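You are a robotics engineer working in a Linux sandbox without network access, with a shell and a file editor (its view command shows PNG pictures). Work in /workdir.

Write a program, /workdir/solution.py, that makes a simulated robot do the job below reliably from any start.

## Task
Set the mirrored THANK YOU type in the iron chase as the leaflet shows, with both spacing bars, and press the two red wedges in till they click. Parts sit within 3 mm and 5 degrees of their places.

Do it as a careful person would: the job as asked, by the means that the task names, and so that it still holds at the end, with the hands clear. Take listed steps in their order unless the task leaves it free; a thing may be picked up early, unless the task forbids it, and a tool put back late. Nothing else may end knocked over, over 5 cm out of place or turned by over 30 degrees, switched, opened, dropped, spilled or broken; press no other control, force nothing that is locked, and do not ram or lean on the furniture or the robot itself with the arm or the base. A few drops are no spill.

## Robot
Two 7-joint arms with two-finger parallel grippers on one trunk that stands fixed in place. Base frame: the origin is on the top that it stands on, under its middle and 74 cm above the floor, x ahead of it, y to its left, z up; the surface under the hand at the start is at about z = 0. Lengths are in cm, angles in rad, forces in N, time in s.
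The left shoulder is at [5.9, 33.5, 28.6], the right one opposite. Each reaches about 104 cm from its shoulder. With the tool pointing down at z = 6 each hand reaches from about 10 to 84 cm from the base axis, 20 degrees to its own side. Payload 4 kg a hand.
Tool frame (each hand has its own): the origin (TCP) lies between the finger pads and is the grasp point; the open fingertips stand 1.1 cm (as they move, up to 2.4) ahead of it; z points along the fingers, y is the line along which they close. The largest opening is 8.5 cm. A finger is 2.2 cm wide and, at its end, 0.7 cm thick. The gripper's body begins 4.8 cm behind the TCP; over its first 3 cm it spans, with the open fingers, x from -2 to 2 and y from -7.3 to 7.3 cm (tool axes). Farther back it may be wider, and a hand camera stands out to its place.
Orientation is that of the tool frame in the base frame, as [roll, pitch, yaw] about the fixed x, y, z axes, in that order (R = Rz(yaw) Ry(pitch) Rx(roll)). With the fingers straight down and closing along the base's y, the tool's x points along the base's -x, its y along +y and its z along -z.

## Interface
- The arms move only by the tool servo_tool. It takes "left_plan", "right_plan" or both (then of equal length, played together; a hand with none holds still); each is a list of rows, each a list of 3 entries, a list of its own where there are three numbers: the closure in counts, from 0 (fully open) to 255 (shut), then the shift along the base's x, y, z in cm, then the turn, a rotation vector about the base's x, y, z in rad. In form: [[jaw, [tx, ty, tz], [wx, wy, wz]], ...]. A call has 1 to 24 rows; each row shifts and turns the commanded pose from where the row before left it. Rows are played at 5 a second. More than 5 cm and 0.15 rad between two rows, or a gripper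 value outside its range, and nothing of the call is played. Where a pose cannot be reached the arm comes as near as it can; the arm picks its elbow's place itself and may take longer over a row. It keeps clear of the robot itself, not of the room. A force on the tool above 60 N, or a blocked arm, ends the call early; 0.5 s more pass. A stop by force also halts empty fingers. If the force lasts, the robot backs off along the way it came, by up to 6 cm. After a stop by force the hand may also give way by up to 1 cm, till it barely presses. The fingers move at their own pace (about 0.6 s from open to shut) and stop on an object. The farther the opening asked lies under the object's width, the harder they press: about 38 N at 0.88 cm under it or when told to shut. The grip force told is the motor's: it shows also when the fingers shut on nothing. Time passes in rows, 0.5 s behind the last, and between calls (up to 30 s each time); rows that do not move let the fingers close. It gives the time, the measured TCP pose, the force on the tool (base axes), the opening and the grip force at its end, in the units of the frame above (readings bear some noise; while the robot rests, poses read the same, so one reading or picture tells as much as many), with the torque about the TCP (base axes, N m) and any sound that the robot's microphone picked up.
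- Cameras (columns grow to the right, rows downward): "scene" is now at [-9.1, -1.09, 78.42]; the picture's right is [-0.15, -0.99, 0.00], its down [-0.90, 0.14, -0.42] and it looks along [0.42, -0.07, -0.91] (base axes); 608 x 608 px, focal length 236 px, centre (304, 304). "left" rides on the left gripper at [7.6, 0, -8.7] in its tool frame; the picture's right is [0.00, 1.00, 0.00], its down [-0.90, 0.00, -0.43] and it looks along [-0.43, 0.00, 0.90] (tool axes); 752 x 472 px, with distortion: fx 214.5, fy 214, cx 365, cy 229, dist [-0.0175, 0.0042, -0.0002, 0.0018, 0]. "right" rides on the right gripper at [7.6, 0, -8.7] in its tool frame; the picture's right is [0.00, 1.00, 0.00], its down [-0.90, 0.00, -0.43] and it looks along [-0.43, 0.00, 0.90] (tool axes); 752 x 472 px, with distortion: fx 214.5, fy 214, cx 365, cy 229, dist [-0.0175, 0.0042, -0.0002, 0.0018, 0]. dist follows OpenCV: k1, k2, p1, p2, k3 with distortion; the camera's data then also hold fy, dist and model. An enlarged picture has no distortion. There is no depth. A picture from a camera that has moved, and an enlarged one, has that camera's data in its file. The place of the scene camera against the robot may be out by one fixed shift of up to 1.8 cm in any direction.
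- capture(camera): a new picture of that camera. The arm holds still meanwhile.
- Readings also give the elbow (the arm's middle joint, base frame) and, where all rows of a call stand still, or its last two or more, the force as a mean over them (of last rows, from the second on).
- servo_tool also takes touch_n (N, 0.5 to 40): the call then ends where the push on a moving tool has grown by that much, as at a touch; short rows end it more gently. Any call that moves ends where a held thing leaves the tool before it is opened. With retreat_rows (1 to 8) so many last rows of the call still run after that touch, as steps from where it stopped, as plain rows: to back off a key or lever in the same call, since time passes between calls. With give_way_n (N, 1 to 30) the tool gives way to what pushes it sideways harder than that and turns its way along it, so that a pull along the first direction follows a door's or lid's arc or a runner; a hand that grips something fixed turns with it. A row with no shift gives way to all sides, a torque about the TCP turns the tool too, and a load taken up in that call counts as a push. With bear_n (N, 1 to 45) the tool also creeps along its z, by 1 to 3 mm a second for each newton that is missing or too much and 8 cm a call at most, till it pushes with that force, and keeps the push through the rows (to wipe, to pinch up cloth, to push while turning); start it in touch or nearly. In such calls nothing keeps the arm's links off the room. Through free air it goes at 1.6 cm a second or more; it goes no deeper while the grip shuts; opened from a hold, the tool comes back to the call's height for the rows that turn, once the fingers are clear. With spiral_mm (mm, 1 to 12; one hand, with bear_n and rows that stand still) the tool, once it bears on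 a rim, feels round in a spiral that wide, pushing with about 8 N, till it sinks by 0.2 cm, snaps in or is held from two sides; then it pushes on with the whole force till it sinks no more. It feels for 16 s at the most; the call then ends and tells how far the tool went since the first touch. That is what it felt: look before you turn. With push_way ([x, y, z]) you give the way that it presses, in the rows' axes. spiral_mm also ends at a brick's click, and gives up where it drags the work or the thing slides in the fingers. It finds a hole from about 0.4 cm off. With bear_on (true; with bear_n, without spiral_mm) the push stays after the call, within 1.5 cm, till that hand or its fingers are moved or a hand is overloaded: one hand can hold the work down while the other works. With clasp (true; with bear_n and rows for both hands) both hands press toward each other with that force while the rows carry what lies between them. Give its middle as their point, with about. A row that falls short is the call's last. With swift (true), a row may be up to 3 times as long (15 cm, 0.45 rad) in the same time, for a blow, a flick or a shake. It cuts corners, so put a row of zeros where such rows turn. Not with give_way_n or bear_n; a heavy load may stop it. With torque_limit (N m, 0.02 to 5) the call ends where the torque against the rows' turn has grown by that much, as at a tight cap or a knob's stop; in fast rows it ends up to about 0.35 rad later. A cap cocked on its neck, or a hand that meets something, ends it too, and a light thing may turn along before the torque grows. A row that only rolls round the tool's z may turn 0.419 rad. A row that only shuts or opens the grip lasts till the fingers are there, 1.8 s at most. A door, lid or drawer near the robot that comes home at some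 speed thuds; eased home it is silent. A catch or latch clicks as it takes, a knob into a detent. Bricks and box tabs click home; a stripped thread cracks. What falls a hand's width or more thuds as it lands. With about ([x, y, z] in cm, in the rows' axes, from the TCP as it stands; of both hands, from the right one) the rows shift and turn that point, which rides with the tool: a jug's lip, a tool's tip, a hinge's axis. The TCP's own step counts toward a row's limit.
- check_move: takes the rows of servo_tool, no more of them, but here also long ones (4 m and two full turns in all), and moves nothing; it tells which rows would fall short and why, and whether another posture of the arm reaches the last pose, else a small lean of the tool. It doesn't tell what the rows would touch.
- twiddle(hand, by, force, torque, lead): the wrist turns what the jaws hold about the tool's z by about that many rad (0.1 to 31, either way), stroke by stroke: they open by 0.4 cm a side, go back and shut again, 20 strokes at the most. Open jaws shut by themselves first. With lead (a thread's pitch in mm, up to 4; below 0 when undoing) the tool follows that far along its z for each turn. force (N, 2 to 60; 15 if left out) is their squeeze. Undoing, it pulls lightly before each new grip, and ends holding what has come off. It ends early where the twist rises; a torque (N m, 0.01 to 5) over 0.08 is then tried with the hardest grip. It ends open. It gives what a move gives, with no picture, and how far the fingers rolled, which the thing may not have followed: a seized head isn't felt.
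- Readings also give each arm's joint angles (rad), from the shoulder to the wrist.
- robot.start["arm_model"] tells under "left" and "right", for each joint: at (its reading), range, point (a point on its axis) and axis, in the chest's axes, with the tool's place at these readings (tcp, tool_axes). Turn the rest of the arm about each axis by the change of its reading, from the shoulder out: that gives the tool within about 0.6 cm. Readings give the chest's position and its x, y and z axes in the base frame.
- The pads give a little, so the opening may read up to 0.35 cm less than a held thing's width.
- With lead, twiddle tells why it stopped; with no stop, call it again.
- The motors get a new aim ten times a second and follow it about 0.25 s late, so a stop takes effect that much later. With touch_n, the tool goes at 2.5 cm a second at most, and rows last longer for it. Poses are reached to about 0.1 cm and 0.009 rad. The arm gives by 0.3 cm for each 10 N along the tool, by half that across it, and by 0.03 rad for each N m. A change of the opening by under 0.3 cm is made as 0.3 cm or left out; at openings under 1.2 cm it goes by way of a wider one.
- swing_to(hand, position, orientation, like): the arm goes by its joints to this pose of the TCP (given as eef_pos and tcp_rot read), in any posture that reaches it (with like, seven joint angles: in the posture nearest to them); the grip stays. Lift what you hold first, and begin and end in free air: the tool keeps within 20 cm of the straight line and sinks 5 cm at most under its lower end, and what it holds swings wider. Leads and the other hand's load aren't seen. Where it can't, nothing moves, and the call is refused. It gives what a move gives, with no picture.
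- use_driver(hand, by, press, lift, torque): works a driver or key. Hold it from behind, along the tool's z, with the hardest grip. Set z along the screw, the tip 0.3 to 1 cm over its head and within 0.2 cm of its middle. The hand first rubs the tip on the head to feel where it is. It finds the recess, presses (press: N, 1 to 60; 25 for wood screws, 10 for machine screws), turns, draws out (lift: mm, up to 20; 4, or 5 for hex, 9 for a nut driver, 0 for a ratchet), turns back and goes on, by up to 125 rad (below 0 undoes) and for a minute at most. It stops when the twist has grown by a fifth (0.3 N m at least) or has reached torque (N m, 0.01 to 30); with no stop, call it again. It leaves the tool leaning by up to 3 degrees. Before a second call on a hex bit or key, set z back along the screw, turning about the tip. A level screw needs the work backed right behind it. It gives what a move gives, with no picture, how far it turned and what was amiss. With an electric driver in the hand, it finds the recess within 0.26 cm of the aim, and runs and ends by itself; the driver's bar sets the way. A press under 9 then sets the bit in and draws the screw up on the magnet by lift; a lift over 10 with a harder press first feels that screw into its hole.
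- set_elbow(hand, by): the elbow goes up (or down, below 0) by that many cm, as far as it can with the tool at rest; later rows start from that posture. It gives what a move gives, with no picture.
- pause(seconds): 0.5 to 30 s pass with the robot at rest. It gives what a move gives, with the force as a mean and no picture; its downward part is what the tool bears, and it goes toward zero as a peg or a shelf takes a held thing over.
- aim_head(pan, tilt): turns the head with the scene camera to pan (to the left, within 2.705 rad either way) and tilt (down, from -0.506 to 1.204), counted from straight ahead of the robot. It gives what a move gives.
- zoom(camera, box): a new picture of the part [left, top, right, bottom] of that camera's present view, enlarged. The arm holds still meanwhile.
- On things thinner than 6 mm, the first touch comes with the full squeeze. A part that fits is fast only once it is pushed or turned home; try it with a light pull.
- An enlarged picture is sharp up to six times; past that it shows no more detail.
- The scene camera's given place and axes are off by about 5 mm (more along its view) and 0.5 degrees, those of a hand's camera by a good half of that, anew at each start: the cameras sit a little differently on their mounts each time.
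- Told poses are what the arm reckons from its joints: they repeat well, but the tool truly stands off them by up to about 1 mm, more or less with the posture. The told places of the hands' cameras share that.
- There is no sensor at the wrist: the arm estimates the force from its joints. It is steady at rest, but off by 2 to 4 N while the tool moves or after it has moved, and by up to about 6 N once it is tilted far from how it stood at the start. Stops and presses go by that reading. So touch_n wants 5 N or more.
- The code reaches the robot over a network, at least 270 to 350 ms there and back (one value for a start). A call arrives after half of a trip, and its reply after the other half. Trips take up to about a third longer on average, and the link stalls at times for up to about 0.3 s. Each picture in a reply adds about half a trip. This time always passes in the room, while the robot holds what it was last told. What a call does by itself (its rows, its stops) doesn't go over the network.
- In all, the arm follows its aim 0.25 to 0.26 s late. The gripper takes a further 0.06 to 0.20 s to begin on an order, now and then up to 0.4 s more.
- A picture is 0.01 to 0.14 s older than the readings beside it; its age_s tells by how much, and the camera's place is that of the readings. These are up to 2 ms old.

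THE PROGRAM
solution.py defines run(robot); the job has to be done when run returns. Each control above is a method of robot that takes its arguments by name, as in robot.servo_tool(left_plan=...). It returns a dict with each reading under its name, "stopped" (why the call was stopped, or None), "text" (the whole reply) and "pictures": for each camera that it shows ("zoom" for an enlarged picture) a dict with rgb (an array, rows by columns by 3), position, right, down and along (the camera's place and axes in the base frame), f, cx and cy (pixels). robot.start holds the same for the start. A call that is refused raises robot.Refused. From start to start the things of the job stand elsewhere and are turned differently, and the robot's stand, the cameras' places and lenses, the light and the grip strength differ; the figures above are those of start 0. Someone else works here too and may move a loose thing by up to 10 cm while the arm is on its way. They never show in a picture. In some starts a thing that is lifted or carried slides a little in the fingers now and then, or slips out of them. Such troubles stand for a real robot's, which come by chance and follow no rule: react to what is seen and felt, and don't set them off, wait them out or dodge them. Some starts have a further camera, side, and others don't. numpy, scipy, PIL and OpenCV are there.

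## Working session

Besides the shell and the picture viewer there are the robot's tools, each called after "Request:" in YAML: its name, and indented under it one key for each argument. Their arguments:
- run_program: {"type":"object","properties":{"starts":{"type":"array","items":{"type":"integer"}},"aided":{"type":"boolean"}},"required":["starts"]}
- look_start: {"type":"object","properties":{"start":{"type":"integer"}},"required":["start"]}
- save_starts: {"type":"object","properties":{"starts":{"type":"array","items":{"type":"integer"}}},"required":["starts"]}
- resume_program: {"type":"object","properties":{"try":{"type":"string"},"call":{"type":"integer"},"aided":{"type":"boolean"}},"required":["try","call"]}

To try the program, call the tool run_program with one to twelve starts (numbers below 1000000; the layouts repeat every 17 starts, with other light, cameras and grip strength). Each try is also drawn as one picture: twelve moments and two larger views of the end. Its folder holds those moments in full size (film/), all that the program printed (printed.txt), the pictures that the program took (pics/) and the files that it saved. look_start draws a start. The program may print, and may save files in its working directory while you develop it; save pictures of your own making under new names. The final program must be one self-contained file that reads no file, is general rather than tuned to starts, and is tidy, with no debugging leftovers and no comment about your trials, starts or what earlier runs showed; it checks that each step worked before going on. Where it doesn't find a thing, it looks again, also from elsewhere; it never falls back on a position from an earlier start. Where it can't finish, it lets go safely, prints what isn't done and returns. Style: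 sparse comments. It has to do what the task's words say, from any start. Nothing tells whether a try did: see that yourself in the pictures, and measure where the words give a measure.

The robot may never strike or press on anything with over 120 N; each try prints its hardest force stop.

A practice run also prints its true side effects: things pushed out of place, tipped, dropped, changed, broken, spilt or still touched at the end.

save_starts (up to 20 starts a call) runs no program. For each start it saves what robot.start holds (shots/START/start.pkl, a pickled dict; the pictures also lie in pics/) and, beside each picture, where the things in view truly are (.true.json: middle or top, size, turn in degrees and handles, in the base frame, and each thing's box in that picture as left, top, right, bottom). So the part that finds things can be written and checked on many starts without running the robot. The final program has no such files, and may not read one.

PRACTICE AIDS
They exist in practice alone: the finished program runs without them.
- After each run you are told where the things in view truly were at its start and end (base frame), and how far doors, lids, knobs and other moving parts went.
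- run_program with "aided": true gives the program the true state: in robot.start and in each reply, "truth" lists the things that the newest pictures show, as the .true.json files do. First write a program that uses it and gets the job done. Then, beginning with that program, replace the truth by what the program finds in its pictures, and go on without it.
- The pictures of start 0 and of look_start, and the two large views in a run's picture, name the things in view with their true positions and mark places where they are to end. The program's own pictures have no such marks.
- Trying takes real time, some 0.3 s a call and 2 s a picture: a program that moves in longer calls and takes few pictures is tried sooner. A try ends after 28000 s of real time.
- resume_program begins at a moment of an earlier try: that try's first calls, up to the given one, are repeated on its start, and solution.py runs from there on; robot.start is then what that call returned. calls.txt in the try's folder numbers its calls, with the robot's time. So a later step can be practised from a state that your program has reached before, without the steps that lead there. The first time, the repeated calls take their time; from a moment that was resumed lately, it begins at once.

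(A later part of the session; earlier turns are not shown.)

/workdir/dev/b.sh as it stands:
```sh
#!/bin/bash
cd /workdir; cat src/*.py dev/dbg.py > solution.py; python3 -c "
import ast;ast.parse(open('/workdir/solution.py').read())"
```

```bash
cd /workdir; cat src/f_bench.py
```

```text
# ---------------------------------------------------------------- looking round and getting about

ROWS = (("K", "N", "A", "H", "T"), ("heart", "U", "O", "Y", "star"))
CARRY_Z, HIGH_Z = 4.0, 33.0
FOUND, SURE = 0.68, 0.8


class Part:
    def __init__(self, shape, frame, quality):
        self.shape, self.pose, self.quality = shape, frame, quality


class Slot:
    """A part's place in the chase, with the lowest level that the fingertips may have there."""

    def __init__(self, shape, x, y, tips, last=False):
        self.shape, self.pose, self.tips, self.last = shape, pose((x, y, FLOOR)), tips, last
        self.done = False


def within(shape, frame, place):
    return bool(np.all(np.abs(carry(inverse(frame), place))[:2] < shape.size[:2] / 2 + 0.4))


def laid_flat(frame, z=0.0):
    return pose([*frame[:2, 3], z], yaw=heading(frame))


def settled(frame):
    """A measured pose, laid flat on the table or the chase if it is nearly so."""
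    level = min((0, FLOOR, RIM), key=lambda z: abs(z - frame[2, 3]))
    return laid_flat(frame, level) if slant(frame) < 0.08 and abs(level - frame[2, 3]) < 0.4 else frame


def alike(shape, frame):
    return [frame @ pose(yaw=k * math.pi) for k in range(shape.symmetry)]


def lay_out():
    slots, y = [], HEAD_Y
    for row, tips in zip(ROWS, (RIM + 0.15, FLOOR + BAR.height + 0.15)):
        x = -INNER_X
        for name in row:
            width = BLOCKS[name].size[0]
            slots.append(Slot(BLOCKS[name], x + width / 2, y - BLOCK_DEPTH / 2, tips, name == row[-1]))
            x += width
        slots.append(Slot(BAR, 0, y - BLOCK_DEPTH - BAR.size[1] / 2, RIM + 0.13))
        y -= BLOCK_DEPTH + BAR.size[1]
    return slots + [Slot(WEDGE, x * np.mean(NOTCH_X), (y + NOTCH_Y) / 2, FLOOR + BAR.height + 0.1) for x in (-1, 1)]


class Bench:
    """What is known of the table, and the arms' ways across it."""

    def __init__(self, robot):
        self.link = Link(robot)
        self.left, self.right = self.arms = [Arm(self.link, side) for side in ("left", "right")]
        self.table, self.slots = Table(), lay_out()
        self.chase, self.astray, self.loose, self.parked = None, False, [], None

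    def contents(self, but=None):
        return [(s.shape, self.chase @ s.pose) for s in self.slots if s.done and s is not but]

    def things(self, but=None):
        things = [(p.shape, p.pose) for p in self.loose if p is not but]
        return things if self.chase is None else things + [(CHASE, self.chase)] + self.contents()

    def heights(self, but=None):
        return self.table.heights([carry(frame, shape.corners) for shape, frame in self.things(but)])

    def knows_of(self, shape):
        return any(p.shape.upright is shape for p in self.loose)

    def lacking(self, least):
        wanted = [s.shape for s in self.slots if not s.done]
        return [shape for shape in set(wanted)
                if sum(p.shape.upright is shape and p.quality >= least for p in self.loose) < wanted.count(shape)]

    def account_for(self, shape, frame, eye):
        """A known thing no longer counts as an unknown obstacle."""
        corners = carry(frame, shape.hull(0.8))
        self.table.mark_free(footprint(np.r_[corners, on_level(corners, eye, 0)]))

    def note(self, sighting, frame):
        rivals = [p for p in self.loose
                  if within(p.shape, p.pose, frame[:3, 3]) or within(sighting.shape, frame, p.pose[:3, 3])]
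        if all(p.quality < sighting.support for p in rivals):
            self.loose = [p for p in self.loose if p not in rivals] + [Part(sighting.shape, frame, sighting.support)]
            self.account_for(sighting.shape, frame, sighting.picture.eye)
            log("  found", sighting.shape.name, ps(frame), round(sighting.support, 2), "" if sighting.shape is sighting.shape.upright else f"TUMBLED {sighting.shape.size}")  #DBG

    def explained(self, place):
        things = [(p.shape, p.pose) for p in self.loose if p.quality >= SURE]
        if self.chase is not None:
            things.append((CHASE, self.chase))
        return any(within(shape, frame, place) for shape, frame in things)

    def look_round(self, arm, least=0.47, near=None):
        """Map what a hand camera shows and make out the things in it that are not yet known."""
        view = self.table.add(arm.look_at())
        if self.chase is None:
            self.look_for_chase(arm, view)
        spots = [s for s in view.spots(self.table.free, least) if near is None or np.linalg.norm(s - near) < 16]
        while (spots := [s for s in spots if not self.explained(s)]) and (near is not None or self.lacking(SURE)):
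            group = [s for s in spots if np.linalg.norm(s - spots[0]) < 0.4 * view.eye[2]]
            picture = arm.look_at(np.concatenate([s + box((-3.5, 3.5), (-3.5, 3.5), (0, 2)) for s in group]))
            for spot in (s for s in group if not self.explained(s)):
                sighting = identify(picture, spot, slack=self.slack(arm))
                if sighting and sighting.shape is BAR and not picture.holds(carry(sighting.pose, BAR.hull(3.0))):
                    if sighting.support >= 0.25 and BAR in self.lacking(SURE):
                        whole = arm.look_at(spot + box((-13, 13), (-13, 13), (0,)))
                        sighting = identify(whole, sighting.pose[:3, 3] * [1, 1, 0], slack=self.slack(arm))
                if sighting and sighting.support >= FOUND:
                    self.note(sighting, laid_flat(sighting.pose))
            spots = [s for s in spots if not any(s is g for g in group)]

    def levels(self, place):
        return (FLOOR, RIM) if within(CHASE, self.chase, place * [1, 1, 0]) else (0,)

    def look_for_fallen(self, arm, shape, place, reach):
        picture = arm.look_at(place + box((-1, 1), (-1, 1), (0, 0.3)) * (reach + 1))
        known = self.contents() + [(p.shape, p.pose) for p in self.loose if p.quality > SURE + 0.05]
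        spots = warm_spots(picture, place, reach, known)
        sightings = [find_fallen(picture, shape, spot, self.levels(spot)) for spot in spots]
        if within(CHASE, self.chase, place):
            on_type = locate(picture, shape, pose(place + UP * (FLOOR + TYPE_HIGH)), 7.0, math.pi)
            if on_type.support > SURE and has_its_colour(on_type):
                sightings.append(on_type)
        sightings = [s for s in sightings if s and s.support > FOUND + 0.05
                     and all(np.linalg.norm((s.pose - frame)[:3, 3]) > 1.2 for _, frame in known)]
        if sightings:
            best = max(sightings, key=lambda s: s.support + 0.1 * (s.shape is shape))
            self.note(best, settled(best.pose))

    def look_near(self, arm, shape, place):
        """Look round a place from up to three sides, till no part of that shape is missing."""
        for reach, (_, view) in zip((9, 12, 15), self.vantages(arm, place, 16.0) or [(0, arm.aim)]):
            self.travel(arm, view, OPEN)
            self.look_round(arm, 0.3, place)
            if shape in self.lacking(SURE + 0.05):
                self.look_for_fallen(arm, shape, place, reach)
            if shape not in self.lacking(FOUND):
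                return

    def look_for_chase(self, arm, view):
        for place in view.frames(self.table.free):
            fits = chase_fits(arm.look_at(place + box((-11, 11), (-11, 11), (0, 2))), place)
            sighting = max(fits, key=lambda s: s.support, default=None)
            log("  chase", sighting and (ps(sighting.pose), sighting.support))  #DBG
            if sighting and sighting.support >= FOUND + 0.05:
                self.chase = laid_flat(sighting.pose)
                self.account_for(CHASE, self.chase, view.eye)
                return

    @staticmethod
    def slack(arm):
        return ON_TABLE if arm.calibrated else ROUGH

    def outermost(self, radius, margin):
        """The bearing farthest to the left at which the left hand keeps clear of the table's edge."""
        return math.asin(np.clip((self.table.wall - margin - self.left.shoulder[1]) / radius, -0.7, 0.96))

    def viewpoints(self, shift):
        for radius, z, tilt, lag in ((40, 33, 0, 0), (49, 31, 0.3, 0.3), (31, 30, -0.25, 0.15)):
            lag += shift
            first = self.outermost(radius, 16) - lag
            for arm, bearings in ((self.left, np.arange(first, -1.45, -0.55)), (self.right, (0.4 - lag, 1.0 - lag))):
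                for bearing in bearings:
                    yield arm, arm.eased(tool_pose(arm.polar(radius, bearing, z), bearing, tilt))

    def survey(self, enough, shift=0.0):
        for count, (arm, view) in enumerate(self.viewpoints(shift)):
            if enough(count):
                return
            with contextlib.suppress(Trouble):
                self.travel(arm, view, OPEN)
                log(" view", arm.side, view[:3, 3])  #DBG
                self.look_round(arm, 0.47 if count < 6 and not shift else 0.3)
                if count in (0, 2):
                    self.table.add_overview(self.link.overview())
                if count == 0 and arm is self.left:
                    arm.tuck_elbow()

    def first_look(self):
        self.table.add_overview(Picture(self.link.robot.start["pictures"]["scene"], self.link.gains["scene"]))
        for arm in self.arms:
            self.look_round(arm)
        self.survey(lambda count: count >= 2 and self.chase is not None
                    and not self.lacking(SURE if count < 6 else FOUND))

    def park(self, arm):
        if self.parked is not arm:
            bearing = min(0.9, self.outermost(41, 16)) if arm is self.left else -0.6
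            self.go(arm, arm.eased(tool_pose(arm.polar(41, bearing, 42), bearing)))
            if arm is self.right:
                arm.unflip()
            self.parked = arm

    def travel(self, arm, goal, opening=None):
        self.park(self.right if arm is self.left else self.left)
        if opening is not None:
            arm.opening = opening
        self.go(arm, goal)

    def go(self, arm, goal):
        """Take the clearest of a few ways to a pose, keeping a load low."""
        points = hand_points(max(arm.opening, arm.width))
        if arm.load:
            points = np.r_[points, carry(inverse(arm.load.grip), arm.load.shape.corners)]
        heights = self.heights()

        def at_least(tool, z):
            rise = max(0.0, z - carry(tool, points)[:, 2].min())
            return arm.eased(raised(tool, rise)) if rise > 0 and z > CARRY_Z else raised(tool, rise)

        def hub(tool):
            place = np.array([np.clip(tool[0, 3], 20, 36), *tool[1:3, 3]])
            bearing, spin = arm.bearing(place), np.clip(arm.coordinates(tool)[5], -2.5, 2.5)
            radius = min(np.linalg.norm((place - arm.shoulder)[:2]), 68)
            return arm.eased(tool_pose(arm.polar(radius, bearing, place[2]), bearing + spin))

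        ways = []
        for level, penalty in zip((CARRY_Z, 9.0, HIGH_Z - 2), (0, 2, 12) if arm.load else (1, 0, 3)):
            out, back = [at_least(arm.aim, min(level, 9.0))], [at_least(goal, min(level, 9.0)), goal]
            if level > 9:
                out, back = out + [at_least(arm.aim, level)], [at_least(goal, level)] + back
            for middle in ([], [hub(back[0])], [hub(out[-1])], [hub(out[-1]), hub(back[0])]):
                poses = np.array(arm.route(out + middle + back))
                swept = np.einsum("nij,pj->npi", poses[:, :3, :3], points) + poses[:, None, :3, 3]
                stretch = max(np.linalg.norm(arm.wrist(p)) for p in poses) - FARTHEST - 0.5
                cost = intrusion(heights, swept).sum() + 0.1 * len(poses) + penalty + 50 * (stretch > 0)
                ways.append((cost, poses))
        ways.sort(key=lambda way: way[0])
        for cost, poses in ways[:6]:
            if cost < ways[0][0] + 15 and arm.clear_of_robot(poses):
                swept = np.einsum("nij,pj->npi", poses[:, :3, :3], points) + poses[:, None, :3, 3]  #DBG
                each = intrusion(heights, swept[:, :, None]); worst = np.unravel_index(each.argmax(), each.shape)  #DBG
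                if each.max() > 0.5: log("   worst", round(each.max(), 1), "row", worst[0], "of", len(poses), points[worst[1]], "at", swept[worst])  #DBG
                log("   go", arm.side, goal[:3, 3], "cost", round(cost - 0.1 * len(poses), 1), "top", poses[:, 2, 3].max().round(1), level=1 if cost - 0.1 * len(poses) > 3 else 2)  #DBG
                return arm.sweep(poses)
        raise Blocked("there is no clear way")

    def vantages(self, arm, target, z):
        """For each of several headings, a pose from which the camera looks down on a place."""
        heights, points, found = self.heights(), hand_points(OPEN), []
        for spin in (0.0, 0.8, -0.8, 1.6, -1.6, 2.4, -2.4):
            yaw = arm.bearing(target) + spin
            ahead = np.array([math.cos(yaw), math.sin(yaw), 0])
            for rise, back in itertools.product((0, 4, 8, 12), (4, 0, 8)):
                view = tool_pose(target * [1, 1, 0] - back * ahead + UP * (z + rise), yaw)
                if arm.can_reach(view) and intrusion(heights, carry(view, points)) < 1:
                    found.append((spin, view))
                    break
        return found

    def sight_chase(self, arm, reach=0.6):
        """Measure the chase from where the hand is now."""
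        others = self.contents()
        if arm.load:
            others.append((arm.load.shape, arm.pose @ inverse(arm.load.grip)))
        shape = CHASE.among(self.chase, others)
        picture = arm.look_at(carry(self.chase, CHASE.hull(reach)))
        sighting = locate(picture, shape, self.chase, reach, 0.05, self.slack(arm), 0.25)
        stayed = np.abs(carry(inverse(self.chase) @ sighting.pose, CHASE.corners) - CHASE.corners)[:, :2].max() < 0.3
        log("  chase", ps(sighting.pose), round(sighting.support, 2), level=2 if sighting.support > .6 and gap(sighting.pose, self.chase) < .1 else 1)  #DBG
        self.astray = sighting.support < (0.45 if stayed or not arm.calibrated else FOUND)
        if self.astray:
            raise Trouble("the chase is not where it was")
        if arm.calibrated:
            trust = np.clip(2 * sighting.support - 1, 0.2, 0.7) if stayed else 1
            self.chase = between(self.chase, sighting.pose, trust)
        return sighting

    def find_chase_again(self, arm):
        """Look for the chase from above, near where it stood. Set parts hide what tells its heading."""
        place, contents = self.chase[:3, 3], self.contents()
        for _, view in self.vantages(arm, place, 18.0)[:3]:
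            self.travel(arm, view, OPEN)
            picture = arm.look_at(place + box((-20, 20), (-20, 20), (0,)))
            sighting = max(chase_fits(picture, place, CHASE.among(self.chase, contents), 11.0), default=None,
                           key=lambda s: s.support - 0.005 * len(contents) * twist(s.pose, self.chase))
            log("  chase again", sighting and (ps(sighting.pose), sighting.support))  #DBG
            if sighting and sighting.support >= FOUND:
                self.chase, self.astray = laid_flat(sighting.pose), False
                return

    def calibrate(self, arm):
        """See the chase from three sides to find how the hand camera sits."""
        views = sorted(self.vantages(arm, self.chase[:3, 3], 10.0), key=lambda v: v[0])
        if len(views) < 2:
            raise Trouble("the chase is out of reach")
        sightings = []
        for index in np.unique(np.linspace(0, len(views) - 1, 3).round().astype(int)):
            self.travel(arm, views[index][1], OPEN)
            sightings.append(self.sight_chase(arm, 1.2))
        if not self.contents():
            # From afar the empty chase looks much the same turned round.
            others = [[locate(s.picture, CHASE, s.pose @ pose(yaw=k * math.pi / 2), 0.8, 0.03, ROUGH, 0.3)
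                       for s in sightings] for k in (1, 2, 3)]
            log(" headings", [round(sum(s.support for s in group), 2) for group in [sightings] + others])  #DBG
            sightings = max([sightings] + others, key=lambda group: sum(s.support for s in group))
        for _ in range(2):
            arm.mount, self.chase = fit_mount(sightings, arm.mount)
            for s in sightings:
                s.picture.camera = s.picture.told @ offset(arm.mount)
            again = [fine_fit(s.picture, s.shape, self.chase, ON_TABLE) for s in sightings]
            sightings = [new if new.edges else old for old, new in zip(sightings, again)]
        arm.calibrated = True
        log(" mount", arm.side, arm.mount * 1000, ps(self.chase), [(ps(s.pose), round(s.support, 2)) for s in sightings])  #DBG
```

```bash
cd /workdir; cat src/g_job.py; cat dev/drop2.py dev/dbg.py
```

```text
# ---------------------------------------------------------------- the job

LOOK_RISE = 4.5
TILTS = (0.0, 0.15, -0.15, 0.3, -0.3, 0.45, -0.45)
BAR_GAP, CLASH = 1.25, 30
IN_CHASE = np.array([1, 1, 0.01, 0.002, 0.002, 0.2])


class Hold:
    """A way for an arm to hold a part; grip is the tool's pose in the part's frame."""

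    def __init__(self, arm, shape, quarter, tilt, depth, aside=0.0, play=1.3):
        self.arm, self.shape, self.tilt, self.key = arm, shape, tilt, (arm.side, quarter % 2, tilt)
        self.width = shape.size[1 - quarter % 2]
        self.opening = self.width + play + 0.5 * (not arm.calibrated)
        lean = 1.1 * math.sin(tilt)
        tips = (pose(aside * np.eye(3)[quarter % 2], yaw=quarter * math.pi / 2)
                @ tool_pose((lean, 0, shape.height - depth + abs(lean)), 0, tilt))
        self.grip = tips @ pose((0, 0, -tip_reach(self.width)))
        order = [1, 0, 2, 4, 3, 5] if quarter % 2 else slice(None)
        self.firm = np.array([0.5, 0.02, 0.002, 0.001, 0.001, 0.003])[order]
        self.slid = np.array([0.5, 0.02, 0.3, 0.001, 0.2, 0.003])[order]
        self.part = None

    def clash(self, frame, things):
        """How deep the open fingers would reach into other things."""
        half = self.opening / 2
        tips = carry(frame @ self.grip, box(np.linspace(-1.1, 1.1, 7), (-half - 0.8, -half, half, half + 0.8),
                                            (tip_reach(self.opening),)))
        depths = [(shape.size * [0.5, 0.5, 1] + 0.15 - np.abs(carry(inverse(place), tips))).min(1).max()
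                  for shape, place in things if gap(place, frame) < shape.radius + 5]
        return max(depths + [0.0])

    @property
    def tips(self):
        """How high the fingertips are over the part's foot."""
        return carry(self.grip, fingertips(self.width))[:, 2].min()


class Job(Bench):
    def __init__(self, robot):
        super().__init__(robot)
        self.misses, self.rolled = [], np.eye(4)

    # ---- choosing how

    @contextlib.contextmanager
    def trying(self, hold, frame):
        """Remember a hold that fails at a place."""
        self.misses.append((frame, hold.key))
        yield
        self.misses.pop()

    def distrust(self, hold, frame):
        keys = [key for place, key in self.misses if gap(place, frame) < 1.5]
        return sum((key[0] == hold.key[0]) + (key[:2] == hold.key[:2]) + 6 * (key == hold.key) for key in keys)

    def hindrance(self, hold, frame, heights):
        """How awkward it is to have a part at a pose in this hold."""
        arm, tool = hold.arm, frame @ hold.grip
        if not (arm.can_reach(tool) and arm.can_reach(raised(tool, LOOK_RISE))):
            return math.inf
        winding = max(0.0, abs(arm.coordinates(tool)[5]) - 1.6)
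        strain = max(0.0, np.linalg.norm(arm.wrist(tool)) - 68)
        return intrusion(heights, carry(tool, hand_points(hold.opening))) + 1.5 * winding + 0.5 * strain

    def setting_holds(self, slot):
        """The holds in which a part can go into its slot, with their costs."""
        shape, place, ground = slot.shape, self.chase @ slot.pose, self.table.heights([])
        depth = max(0.6, FLOOR + shape.height - slot.tips)
        aside = 0.0 if shape in (BAR, WEDGE) else 0.25  # keeps the fingers off the block set before
        found = []
        for arm, quarter, tilt in itertools.product(self.arms, range(0, 4, 1 if shape is WEDGE else 2), TILTS):
            hold = Hold(arm, shape, quarter, tilt, depth, aside)
            cost = self.hindrance(hold, place, ground) + 5 * abs(tilt) + 40 * abs(tilt) ** 3
            cost += 1.5 * (not arm.calibrated) + 0.5 * (arm is self.right) + 0.5 * self.distrust(hold, place)
            if cost < math.inf:
                found.append((cost, hold))
        return found

    def carrying_holds(self, part, heights):
        """The holds in which a part can be lifted from where it is, with their costs."""
        shape, things, found = part.shape, self.things(part), []
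        grips = [(min(1.5, shape.height - 0.35), 0.0, 1.3)] + [(0.9, aside, 0.7) for aside in (0.0, 0.7, -0.7)]
        quarters = range(0, 4, 2 if shape.upright is BAR else 1)
        for arm, quarter, tilt, grip in itertools.product(self.arms, quarters, TILTS + (0.6, -0.6, 0.75, -0.75), grips):
            hold = Hold(arm, shape, quarter, tilt, *grip)
            cost = self.hindrance(hold, part.pose, heights) + 4 * abs(tilt) + 3 * (grip is not grips[0])
            if cost < math.inf:
                found.append((cost + CLASH * hold.clash(part.pose, things) + self.distrust(hold, part.pose), hold))
        return sorted(found, key=lambda option: option[0])

    def best_pick(self, holds, frame, heights, things=()):
        options = [(cost + self.hindrance(hold, place, heights) + CLASH * hold.clash(place, things)
                    + self.distrust(hold, place), hold, place)
                   for cost, hold in holds for place in alike(hold.shape, frame)]
        return min(options, key=lambda option: option[0], default=(math.inf, None, None))

    def free_spots(self, part, near):
        """Places where a part can be put down, nearest first."""
        radius = part.shape.radius
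        room = shrunk(self.heights(part) < 0.1, radius + 2.5) & shrunk(self.table.free, radius + 4)
        places = CELLS[::4, ::4][room[::4, ::4]]
        found = []
        for place in places[np.argsort(np.linalg.norm(places - near * [1, 1, 0], axis=1))]:
            if len(found) < 16 and 15 < place[0] < 44 and all(np.linalg.norm(place - other) > 5 for other in found):
                found.append(place)
        return found

    def best_relay(self, holds, part, heights):
        """The best way to move a part to where it can be taken for setting: (cost, hold, from, to)."""
        carriers = self.carrying_holds(part, heights)[:8]
        holds = sorted(holds, key=lambda c: c[0])[:8]
        best = (math.inf, None, None, None)
        for place, yaw in itertools.product(self.free_spots(part, (part.pose + self.chase)[:3, 3] / 2), np.arange(8)):
            frame = pose(place, yaw=yaw * math.pi / 4)
            cost, hold = min(((c + self.hindrance(h, frame, heights), h) for c, h in carriers),
                             key=lambda c: c[0], default=(math.inf, None))
            cost += 0.03 * (gap(frame, part.pose) + gap(frame, self.chase))
            if cost < best[0]:
                cost += self.best_pick(holds, frame, heights)[0]
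                if cost < best[0]:
                    best = (cost, hold, part.pose, frame)
        return best

    def choose(self, slot):
        """Which part to take and how: (part, hold, its pose, where to put it down on the way or None)."""
        holds = self.setting_holds(slot)
        options = []
        parts = [p for p in self.loose if p.shape is slot.shape]
        for part in [p for p in parts if p.pose[2, 3] > 0.1] or parts:  # one that lies on the chase goes first
            heights, doubt = self.heights(part), 30 * max(0.0, SURE + 0.05 - part.quality)
            cost, hold, frame = self.best_pick(holds, part.pose, heights, self.things(part))
            options.append((cost + doubt, part, hold, frame, None))
            if cost > min((c for c, _ in holds), default=math.inf) + 4:
                cost, hold, frame, stop = self.best_relay(holds, part, heights)
                options.append((cost + doubt + 3, part, hold, frame, stop))
        cost, *choice = min(options, key=lambda option: option[0])
        if cost == math.inf:
            raise Trouble(f"the {slot.shape.name} is out of reach")
        log("PLAN", slot.shape.name, choice[1].key, "cost", round(cost, 1), ps(choice[2]), "via " + ps(choice[3]) if choice[3] is not None else "")  #DBG
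        return choice

    # ---- taking a part

    def sight_part(self, arm, shape, frame):
        """Take a close look at a loose part. Gives the sighting and the pose that it stands for."""
        picture, sighting = arm.look_at(carry(frame, shape.hull(1.5))), None
        if slant(frame) < 0.01 and (shape is shape.upright or shape.upright is WEDGE):
            sighting = identify(picture, frame[:3, 3], slack=self.slack(arm))
        elif slant(frame) < 0.01:
            sighting = locate(picture, shape.among(frame, [(CHASE, self.chase)]), frame, 0.8)
            sighting.shape = shape
        seen = sighting and laid_flat(sighting.pose, frame[2, 3])
        if sighting is None or (shape.upright is WEDGE and sighting.support < SURE):
            sighting = find_fallen(picture, shape.upright, carry(frame, UP * shape.height), self.levels(frame[:3, 3]))
            seen = sighting and settled(sighting.pose)
        if sighting is None or sighting.support < (0.5 if sighting.shape is shape is not shape.upright else FOUND):
            log("  gone", sighting and (sighting.shape.name, sighting.support))  #DBG
            return None, frame
        return sighting, min(alike(sighting.shape, seen), key=lambda f: twist(f, frame))

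    def pick(self, part, hold, frame):
        arm, shape = hold.arm, part.shape
        self.travel(arm, raised(frame @ hold.grip, LOOK_RISE), hold.opening)
        sighting, seen = self.sight_part(arm, shape, frame)
        if sighting is None:
            self.loose.remove(part)
            raise Trouble(f"the {shape.name} is not where it was")
        part.shape, part.pose, part.quality = sighting.shape, seen, sighting.support
        log("  close", part.shape.name, ps(seen), round(sighting.support, 2), level=2)  #DBG
        if part.shape is not shape or gap(seen, frame) > 1.5 or twist(seen, frame) > 0.2:
            raise Trouble(f"the {shape.name} has moved")
        grasp = seen @ hold.grip
        arm.move(shifted(grasp, 2.3 * seen[:3, 2]))
        if arm.feel(grasp) and arm.pose[2, 3] > grasp[2, 3] + 0.15:
            raise Trouble(f"a finger met something at the {shape.name}")
        arm.grip(hold.width - 1.0)
        log("  width", arm.width, hold.width, "dz", round(arm.pose[2, 3] - grasp[2, 3], 2), level=2)  #DBG
        if not -0.4 < arm.width - hold.width < 0.25:
            part.quality = 0.0
            raise Trouble(f"the grip missed the {shape.name}")
        self.loose.remove(part)
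        arm.load, hold.part = hold, part
        hold.grip = raised(hold.grip, arm.pose[2, 3] - grasp[2, 3])

    def sight_load(self, arm, others=()):
        """Measure how the part sits between the fingers, unless other things hide too much of it. Gives its pose."""
        load = arm.load
        if arm.width < load.width - 0.5:
            raise Trouble(f"the {load.shape.name} has slipped out")
        guess = arm.pose @ inverse(load.grip)
        picture, shape = arm.look_at(carry(guess, load.shape.hull(0.8))), load.shape.among(guess, others)
        firm, slid = (locate(picture, shape, guess, 0.8, 0.0, slack) for slack in (load.firm, load.slid))
        lead = inverse(guess) @ slid.pose
        lead0 = inverse(guess) @ firm.pose  #DBG
        log("  in hand", lead0[:3, 3], round(firm.support, 2), "free", lead[:3, 3], rotvec(lead[:3, :3]), round(slid.support, 2), level=2 if firm.support > .8 and np.abs(lead[:3, 3]).max() < .15 else 1)  #DBG
        moved = abs(lead[2, 3]) > 0.3 or twist(guess, slid.pose) * load.shape.radius > 0.12
        sighting = slid if slid.support > firm.support + (-0.05 if moved else 0.15) else firm
        if others and sighting.support < FOUND:
            return guess
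        if sighting.support < 0.5:
            raise Trouble(f"the {load.shape.name} is not as it was in the fingers")
        load.grip = inverse(sighting.pose) @ arm.pose
        return sighting.pose

    def let_go(self, arm, by):
        arm.grip(arm.load.width + by)
        arm.load = None
        arm.move(raised(arm.aim, LOOK_RISE), step=1.5)

    def put_down(self, arm, frame):
        load = arm.load
        self.travel(arm, raised(frame, CARRY_Z) @ load.grip)
        if arm.calibrated:
            with contextlib.suppress(Trouble):
                self.sight_load(arm)
        arm.feel(raised(frame, 0.03) @ load.grip)
        if (arm.pose @ inverse(load.grip))[2, 3] > frame[2, 3] + 0.9:
            self.table.mark_taken(footprint(carry(frame, load.shape.hull(1.0))))
            raise Trouble("something stands in the way")
        self.let_go(arm, 1.3)
        load.part.pose = frame
        self.loose.append(load.part)

    def put_aside(self, arm, stance=np.eye(4)):
        load, heights = arm.load, self.heights()
        here = arm.pose @ inverse(load.grip)
        frames = [pose(place, yaw=heading(here) + k * math.pi / 4) @ stance
                  for place in self.free_spots(load.part, here[:3, 3]) for k in range(8)]
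        if not frames:
            raise Trouble("there is no room to put a part down")
        self.put_down(arm, min(frames, key=lambda f: self.hindrance(load, f, heights) + 0.1 * gap(f, here)))

    def roll_over(self, part):
        """Put a tumbled part down tipped past its edge, so that it comes to rest on its next side."""
        part.pose = min(alike(part.shape, part.pose), key=lambda f: twist(f, self.rolled))
        stance = pose(axes=turn([math.atan2(*part.shape.size[1:]) + 0.3, 0, 0]))
        stance = raised(stance, -carry(stance, part.shape.corners)[:, 2].min())
        options = [(cost + 40 * slant(stance @ hold.grip) ** 3, hold)
                   for cost, hold in self.carrying_holds(part, self.heights(part))]
        if not options:
            raise Trouble(f"the {part.shape.name} is out of reach")
        hold = min(options, key=lambda option: option[0])[1]
        log("ROLL", part.shape.name, part.shape.size, hold.key, ps(part.pose), round(min(o[0] for o in options), 1))  #DBG
        with self.trying(hold, part.pose):
            self.pick(part, hold, part.pose)
        self.put_aside(hold.arm, stance)
        self.loose.remove(part)
        self.rolled = laid_flat(part.pose)
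        self.look_near(hold.arm, part.shape.upright, self.rolled[:3, 3])

    # ---- setting a part

    def tool_at(self, load, slot, x, y, z, pitch=0.0):
        """The tool's pose with the part that far off its slot and its foot at a height."""
        return self.chase @ shifted(slot.pose, (x, y, z - FLOOR)) @ pose(axes=turn([0, pitch, 0])) @ load.grip

    def way_in(self, load, slot, level, attempt):
        """Legs of part poses (x, y, z, pitch): down beside the slot, then against the wall and the neighbours."""
        press = 0.22 + 0.08 * attempt
        if slot.shape in (BAR, WEDGE):
            y, pitch = (-BAR_GAP, 0.07) if slot.shape is BAR else (-0.07, 0.18)
            tools = {side: self.tool_at(load, slot, 0, y, RIM, pitch * side) for side in (-1, 1)}
            sides = [s for s in sorted(tools, key=lambda s: tools[s][2, 2]) if load.arm.can_reach(tools[s])] or [1]
            side = sides[attempt % len(sides)]
            return ([(-0.35 * side, y, RIM + 0.8, pitch * side), (-0.35 * side, y, RIM, pitch * side)],
                    [(press * side, y, RIM, pitch * side)],
< truncated lines 271-304 >
...ven one, with its lowest edge at a place near the slot."""
        tips = carry(pose(axes=tool[:3, :3]), fingertips(0))
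        lowest = np.average(tips, 0, np.exp((tips[:, 2].min() - tips[:, 2]) / 0.08))
        return pose(carry(self.chase, (slot.pose[0, 3] + x, slot.pose[1, 3] + y, z)) - [*lowest[:2], tips[:, 2].min()],
                    tool[:3, :3])

    def push_bar(self, arm, slot, tool):
        """Slide the bar home with the shut fingers, which may have to ride just over the rim."""
        behind, height = -(BAR.size[1] / 2 + 0.75), RIM - 0.5
        arm.opening = 0
        arm.move(self.shut_fingers(slot, 0, behind - BAR_GAP - 0.5, 3.6, tool))
        arm.grip(0)
        low = self.shut_fingers(slot, 0, behind - BAR_GAP - 0.5, height, tool)
        arm.feel(low, step=0.3)
        rise = arm.pose[2, 3] + 0.1 - low[2, 3]
        log("  pusher at", height + rise, arm.link.reading[arm.side + "_force"], level=2)  #DBG
        if height + rise < FLOOR + BAR.height - 0.05:
            arm.move(raised(low, rise))
            arm.feel(self.shut_fingers(slot, 0, behind + 0.3, height + rise, tool), step=0.3, force=9)
            log("  pushed", carry(inverse(self.chase @ slot.pose), arm.pose[:3, 3]), arm.link.reading[arm.side + "_force"], level=2)  #DBG
            arm.move(raised(shifted(arm.aim, -0.6 * self.chase[:3, 1]), 0.5))
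        arm.move(raised(arm.aim, 2.0), tool, step=1.5)

    def press_wedge(self, arm, slot, tool, force):
        top = FLOOR + WEDGE.height
        arm.opening = 0
        arm.move(self.shut_fingers(slot, 0, 0, top + 1.5, tool))
        arm.grip(0)
        arm.feel(self.shut_fingers(slot, 0, 0, top - 3.0, tool), step=0.22, force=force)
        log("  pressed", round(carry(arm.pose, fingertips(0))[:, 2].min() - top, 2), arm.link.reading[arm.side + "_force"])  #DBG
        arm.move(tool, step=1.5)

    def pusher(self, arm, slot):
        """The best pose for the empty hand over a slot, with little turning from where it is."""
        options = [(cost, raised(self.chase @ slot.pose @ hold.grip, LOOK_RISE))
                   for cost, hold in self.setting_holds(slot) if hold.arm is arm]
        return min(options, key=lambda o: o[0] + 0.5 * twist(o[1], arm.aim), default=(0, arm.aim))[1]

    def sight_slot(self, arm, slot, picture=None):
        frame = self.chase @ slot.pose
        picture = picture or arm.look_at(carry(frame, slot.shape.hull(1.5)))
        shape = slot.shape.among(frame, [(CHASE, self.chase)] + self.contents(slot))
        sighting = locate(picture, shape, frame, 1.4, 0.2, IN_CHASE)
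        log("  SET", slot.shape.name, ps(inverse(frame) @ sighting.pose), round(sighting.support, 2))  #DBG
        return sighting

    def sits_home(self, slot, *sightings):
        """Whether one clear sighting, or two faint ones, show the part in its slot."""
        place, corners = self.chase @ slot.pose, slot.shape.corners
        supports = [s.support for s in sightings
                    if np.abs(carry(inverse(place) @ s.pose, corners) - corners).max() < 0.25]
        clearest = max(s.support for s in sightings)
        return max(supports, default=0) >= 0.6 or (clearest < FOUND and sum(s >= 0.45 for s in supports) >= 2)

    def inspect(self, arm, slot):
        """Look at the part of a slot, from the side as well if need be. Gives if it is home, and the best sighting."""
        sightings = [self.sight_slot(arm, slot)]
        for _, view in self.vantages(arm, (self.chase @ slot.pose)[:3, 3], 10.0)[:5]:
            if not self.sits_home(slot, *sightings) and sum(s.support >= SURE for s in sightings) < 2:
                self.travel(arm, view, OPEN)
                sightings.append(self.sight_slot(arm, slot))
        return self.sits_home(slot, *sightings), max(sightings, key=lambda s: s.support)

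    def finish_part(self, arm, slot, clicks):
        """Push a released part home where it needs that, and check it."""
        for force in (32, 40, 40):
            if slot.shape in (BAR, WEDGE):
                tool = self.pusher(arm, slot)
                self.travel(arm, tool)
                if slot.shape is BAR:
                    self.push_bar(arm, slot, tool)
                else:
                    self.press_wedge(arm, slot, tool, force)
            arm.grip(max(arm.opening, 5.0))
            home, sighting = self.inspect(arm, slot)
            slot.done = home and (slot.shape is not WEDGE or self.link.clicks > clicks)
            if slot.done or slot.shape not in (BAR, WEDGE) or sighting.support < 0.6:
                break
        if not slot.done:
            if sighting.support >= FOUND:
                self.loose.append(Part(slot.shape, sighting.pose, sighting.support))
            raise Trouble(f"the {slot.shape.name} is not in its place")

    def fill(self, slot):
        if not self.knows_of(slot.shape):
            self.search(slot.shape)
        for part in self.loose:
            if part.shape in slot.shape.tumbled:
                return self.roll_over(part)
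        part, hold, frame, stop = self.choose(slot)
        arm, clicks = hold.arm, self.link.clicks
        if stop is None and not arm.calibrated:
            with self.trying(hold, self.chase @ slot.pose):
                return self.calibrate(arm)
        with self.trying(hold, frame):
            self.pick(part, hold, frame)
        if stop is not None:
            return self.put_down(arm, stop)
        with self.trying(hold, self.chase @ slot.pose):
            if not any(self.insert(arm, slot, attempt) for attempt in range(3)):
                raise Trouble(f"the {slot.shape.name} does not go in")
        self.let_go(arm, 0.6 if slot.shape is BAR else 0.9)
        self.finish_part(arm, slot, clicks)

    # ---- when a step fails

    def search(self, shape):
        """Go over the table again; then from other places, doubting what has been made out so far."""
        for shift in (0.0, 0.2, 0.37):
            self.survey(lambda count: self.knows_of(shape), shift)
            if self.knows_of(shape):
                return
            for part in self.loose:
                part.quality = min(part.quality, FOUND)
        raise Lost(f"the {shape.name} was not found")

    @property
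    def working(self):
        return self.right if self.parked is self.left else self.left

    def recover(self, shape):
        """Get the working hand empty and clear, and look at what lies under it."""
        arm = self.working
        if arm.load and arm.width < arm.load.width - 0.5:
            arm.load = None
        if arm.load:
            self.put_aside(arm)
        else:
            place = arm.aim[:3, 3] * [1, 1, 0]
            arm.grip(max(arm.opening, arm.width + 0.8))
            arm.move(raised(arm.aim, max(0.5, 9 - arm.aim[2, 3])), step=1.5)
            self.look_near(arm, shape, place)
        if self.astray:
            self.find_chase_again(arm)

    def work_on(self, slot):
        reason = ""
        for _ in range(16):
            try:
                self.fill(slot)
            except Lost:
                raise
            except Trouble as trouble:
                log("TROUBLE", trouble)  #DBG
                reason = str(trouble)
                print(f"Trying again: {reason}.")
                for _ in range(0 if isinstance(trouble, Blocked) and not self.working.load else 3):
                    with contextlib.suppress(Trouble):
                        self.recover(slot.shape)
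                        break
                    log("TROUBLE in recovery")  #DBG
            if slot.done:
                return
        raise Trouble(reason)

    def check_all(self):
        """Look at the whole chase; a part that seems out of place gets a closer look."""
        views = {arm: self.vantages(arm, self.chase[:3, 3], 10.0) for arm in self.arms if arm.calibrated}
        arm = max(views, key=lambda a: len(views[a]) + 2 * (a is self.working))
        for _, view in views[arm][:1]:
            self.travel(arm, view, OPEN)
        picture = self.sight_chase(arm).picture
        for slot in [s for s in self.slots if not self.sits_home(s, self.sight_slot(arm, s, picture))]:
            slot.done = self.inspect(arm, slot)[0]

    def do(self):
        self.first_look()
        save_map(self)  #DBG
        if self.chase is None:
            self.survey(lambda count: self.chase is not None, 0.2)
        if self.chase is None:
            raise Lost("the chase was not found")
        for slot in self.slots:
            self.work_on(slot)
        self.check_all()

    def withdraw(self):
        """Put down what is still held and take the hand away."""
        arm = self.working
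        if arm.load:
            with contextlib.suppress(Trouble):
                self.put_aside(arm)
        if arm.load:
            with contextlib.suppress(Trouble):
                arm.feel(raised(arm.aim, -arm.aim[2, 3]))
                self.let_go(arm, 1.3)
        with contextlib.suppress(Trouble):
            self.park(arm)


def run(robot):
    job = Job(robot)
    try:
        job.do()
    except (Trouble, ArithmeticError, ValueError) as trouble:
        print(f"Stopped: {trouble}.")
    finally:
        job.withdraw()
    undone = [slot.shape.name for slot in job.slots if not slot.done]
    print(f"Not set: {', '.join(undone)}." if undone else "The type is set and both wedges have clicked.")
    log("END", undone)  #DBG

_insert = Job.insert
_rng = [None]
def insert(self, arm, slot, attempt):
    if _rng[0] is None:
        _rng[0] = np.random.default_rng(int(abs(self.link.robot.start["left_eef_pos"][0]) * 100) + SEED)
    rng = _rng[0]
    if getattr(slot, "hit", False) or rng.uniform() > SHARE:
        slot.hit = True
        return _insert(self, arm, slot, attempt)
    slot.hit = True
    load, mode = arm.load, rng.choice(MODES)
    here, heights = arm.pose @ inverse(load.grip), self.heights()
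    frames = []
    for _ in range(60):
        yaw = heading(here) + rng.uniform(-1.2, 1.2)
        if mode == "rim":
            side, along = rng.integers(4), rng.uniform(-7, 7)
            p = carry(self.chase @ pose(yaw=side * math.pi / 2), (along, 8.2 + rng.uniform(0.1, 1.0), 0))
            f = pose(p + UP * 3.3, yaw=yaw)
        elif mode == "in":
            f = pose(carry(self.chase, (rng.uniform(-6, 6), rng.uniform(-6, 6), 3.4)), yaw=yaw)
        elif mode == "by":
            side, along = rng.integers(4), rng.uniform(-6, 6)
            edge = self.chase @ pose(yaw=side * math.pi / 2)
            f = pose(carry(edge, (along, 12, 0)), yaw=yaw)
            f = shifted(f, edge[:3, 1] * ((8.1, 8.4)[side % 2] + 0.1 - carry(inverse(edge) @ f, load.shape.corners)[:, 1].min()) + UP * 2.2)
        else:
            spots = self.free_spots(load.part, here[:3, 3])
            axis = load.grip[:3, 1] if load.shape is not BAR else np.array([1.0, 0, 0])
            f = pose(spots[rng.integers(min(5, len(spots)))], yaw=yaw) @ pose(axes=turn(axis * rng.choice([-1, 1]) * (1.0 if load.shape is not BAR else 0.9)))
            f = raised(f, 0.6 - carry(f, load.shape.corners)[:, 2].min())
        near = min([gap(p.pose, f) - p.shape.radius for p in self.loose] + [99])
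        if self.hindrance(load, f, self.table.heights([]) if mode != "side" else heights) < 1.5 and (near > load.shape.radius + 0.5):
            frames.append(f)
    if not frames:
        return _insert(self, arm, slot, attempt)
    f = frames[0]
    log("TROUBLE forced", mode, slot.shape.name, ps(f))
    self.travel(arm, raised(f, 3.0) @ load.grip)
    arm.feel(f @ load.grip)
    arm.grip(load.width + 2.0)
    arm.load = None
    raise Trouble("let fall")
Job.insert = insert
def do(self):
    self.first_look()
    for slot in self.slots[FIRST:LAST]:
        try:
            self.work_on(slot)
        except Trouble as t:
            log("TROUBLE GAVE UP", slot.shape.name, t)
            self.loose = [p for p in self.loose if p.shape is p.shape.upright]
Job.do = do
Job.search = lambda self, shape: (_ for _ in ()).throw(Lost(shape.name))
class Lost(Exception): pass
_work = Job.work_on
def work_on(self, slot):
    try: _work(self, slot)
    except Lost as l: raise Trouble("lost " + str(l))
Job.work_on = work_on


LEVEL = 2
CLOCK = [None]
BENCH = []
np.set_printoptions(precision=2, suppress=True, linewidth=220)
_LOG = []
def log(*a, level=1):
    line = " ".join([("%6.1f" % CLOCK[0].reading["time"] if CLOCK[0] else "") + (" " if level == 1 else "~")] + [str(x) for x in a])
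    if level <= LEVEL:
        if CLOCK[0] is None:
            print(line)
        else:
            with open("log.txt", "a") as f:
                f.write("%4d" % CLOCK[0].count + line + "\n")
            if str(a[0]).startswith(("END",)): print(line[:150])
def ps(T): return f"[{T[0,3]:.2f} {T[1,3]:.2f} {T[2,3]:.2f} yaw {math.degrees(heading(T)):.1f} tilt {math.degrees(math.acos(min(1,T[2,2]))):.1f}]"
_init, _call, _zoom, _over = Link.__init__, Link.call, Link.zoom, Link.overview
def _new(self, robot):
    _init(self, robot); CLOCK[0] = self; self.count = 0
def _c(self, control, **k):
    self.count += 1
    r = _call(self, control, **k)
    t = self.reading["text"]
    for l in t.splitlines():
        if l.startswith("heard"): log("  HEARD", l[:200])
    if BENCH and BENCH[0].table.free.any() and self.reading["left_elbow"][1] + 8 > BENCH[0].table.wall: log("  ELBOW", self.reading["left_elbow"], "wall", BENCH[0].table.wall)
    return r
def _z(self, *a):
    self.count += 1
    return _zoom(self, *a)
def _o(self):
    self.count += 1
    return _over(self)
Link.__init__, Link.call, Link.zoom, Link.overview = _new, _c, _z, _o
_clear = Arm.clear_of_robot
def _cl(self, poses):
    self.link.count += 1
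    return _clear(self, poses)
Arm.clear_of_robot = _cl
def save_map(b, name="map.png"):
    cv2.imwrite(name, cv2.resize(cv2.applyColorMap(np.uint8(np.clip(b.heights() * 8, 0, 255)), cv2.COLORMAP_JET)[::-1, ::-1], None, fx=2, fy=2))
import pickle
_look, _locate, _identify = Arm.look_at, locate, identify
def _lk(self, points=None):
    p = _look(self, points); p.tag = dict(call=self.link.count, tool=self.pose, width=self.width, side=self.side)
    return p
Arm.look_at = _lk
def _dump(kind, picture, s, **more):
    if CLOCK[0] is not None and hasattr(picture, "tag"):
        with open("fits.pkl", "ab") as f:
            pickle.dump(dict(picture.tag, kind=kind, camera=picture.camera, told=picture.told, name=s and s.shape.name, pose=s and s.pose, support=s and s.support,
                             among=s and [(o.name, into) for o, into in s.shape.neighbours], **more), f)
def locate(picture, shape, guess, *a, **k):
    s = _locate(picture, shape, guess, *a, **k); _dump("locate", picture, s, guess=guess, args=a, kw=k)
    return s
def identify(picture, place, *a, **k):
    s = _identify(picture, place, *a, **k); _dump("identify", picture, s, guess=place, args=a, kw=k)
    return s

_bi = Bench.__init__
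def _nb(self, robot):
    _bi(self, robot); BENCH.append(self)
Bench.__init__ = _nb
```

```bash
cd /workdir; sed -n 268,306p src/g_job.py; bash dev/b.sh; cat dev/tr.sh dev/lg.sh
```

```text
            side = sides[attempt % len(sides)]
            return ([(-0.35 * side, y, RIM + 0.8, pitch * side), (-0.35 * side, y, RIM, pitch * side)],
                    [(press * side, y, RIM, pitch * side)],
                    [(press * side, y, RIM - 0.3), (0.15 * side, y, level), (0, y, level)])
        aside = 1.0 + 0.4 * attempt
        if slot.last:
            return ([(aside, -0.4, RIM + 0.35)], [(-press, -0.4, RIM + 0.35)], [(-press, -0.4, level)],
                    [(-0.1, 0.18, level), (0, 0.05, level)])
        return [(aside, -0.4, level)], [(-press, -0.4, level), (-0.18, 0.18, level), (-0.05, 0.05, level)]

    def insert(self, arm, slot, attempt):
        """Bring the held part into the chase. Gives whether it is in."""
        load = arm.load
        first = self.way_in(load, slot, FLOOR, attempt)[0][0]
        self.travel(arm, self.tool_at(load, slot, *first[:2], CARRY_Z))
        self.sight_load(arm)
        self.sight_chase(arm)
        level = max(FLOOR + 0.12, slot.tips - load.tips)
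        hover = self.tool_at(load, slot, *first[:2], CARRY_Z - 0.5)
        if level > RIM - 0.35 or twist(hover, arm.aim) > 0.3:
            raise Trouble(f"the {slot.shape.name} has slid too far in the fingers")
        arm.move(hover)
        for count, leg in enumerate(self.way_in(load, slot, level, attempt)):
            arm.feel(*(self.tool_at(load, slot, *place) for place in leg), step=0.4, force=12 if count else 7)
            height = (arm.pose @ inverse(load.grip))[2, 3]
            off = inverse(self.chase @ slot.pose) @ arm.pose @ inverse(load.grip)  #DBG
            log("  leg", np.array(leg[-1]), "at", off[:3, 3] + [0, 0, FLOOR], arm.link.reading[arm.side + "_force"], level=1 if arm.link.reading["stopped"] else 2)  #DBG
            if height > max(leg[-1][2] + 0.25, FLOOR + 0.45):
                log("TROUBLE caught")  #DBG
                arm.feel(self.tool_at(load, slot, 0.4 * first[0], first[1], height + 0.7), force=15)
                return False
        feet = carry(self.sight_load(arm, [(CHASE, self.chase)] + self.contents()), slot.shape.corners[::2])
        log("  seat", ps(inverse(self.chase @ slot.pose) @ arm.pose @ inverse(load.grip)), feet[:, 2], level=2)  #DBG
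        return feet[:, 2].max() < RIM - 0.15

    def shut_fingers(self, slot, x, y, z, tool):
        """A pose of the shut hand, turned like a given one, with its lowest edge at a place near the slot."""
        tips = carry(pose(axes=tool[:3, :3]), fingertips(0))
        lowest = np.average(tips, 0, np.exp((tips[:, 2].min() - tips[:, 2]) / 0.08))
#!/bin/bash
# troubles only
for r in "$@"; do echo "== $r"; grep -v -E "^ *[0-9]+ +[0-9.]+~" $r/log.txt | grep -E "TROUBLE|check:|worst|  go |ELBOW|HEARD|pressed|miss|gone|leg|stop:|via|again|END" | grep -v "changed by as much" | sed 's/would fall short//' | cut -c1-175; done
#!/bin/bash
# lg.sh rundir : main log lines
grep -v -E "^ *[0-9]+ +[0-9.]+~" $1/log.txt | grep -v -E "found|  view|  chase None" | cut -c1-${2:-170}
```

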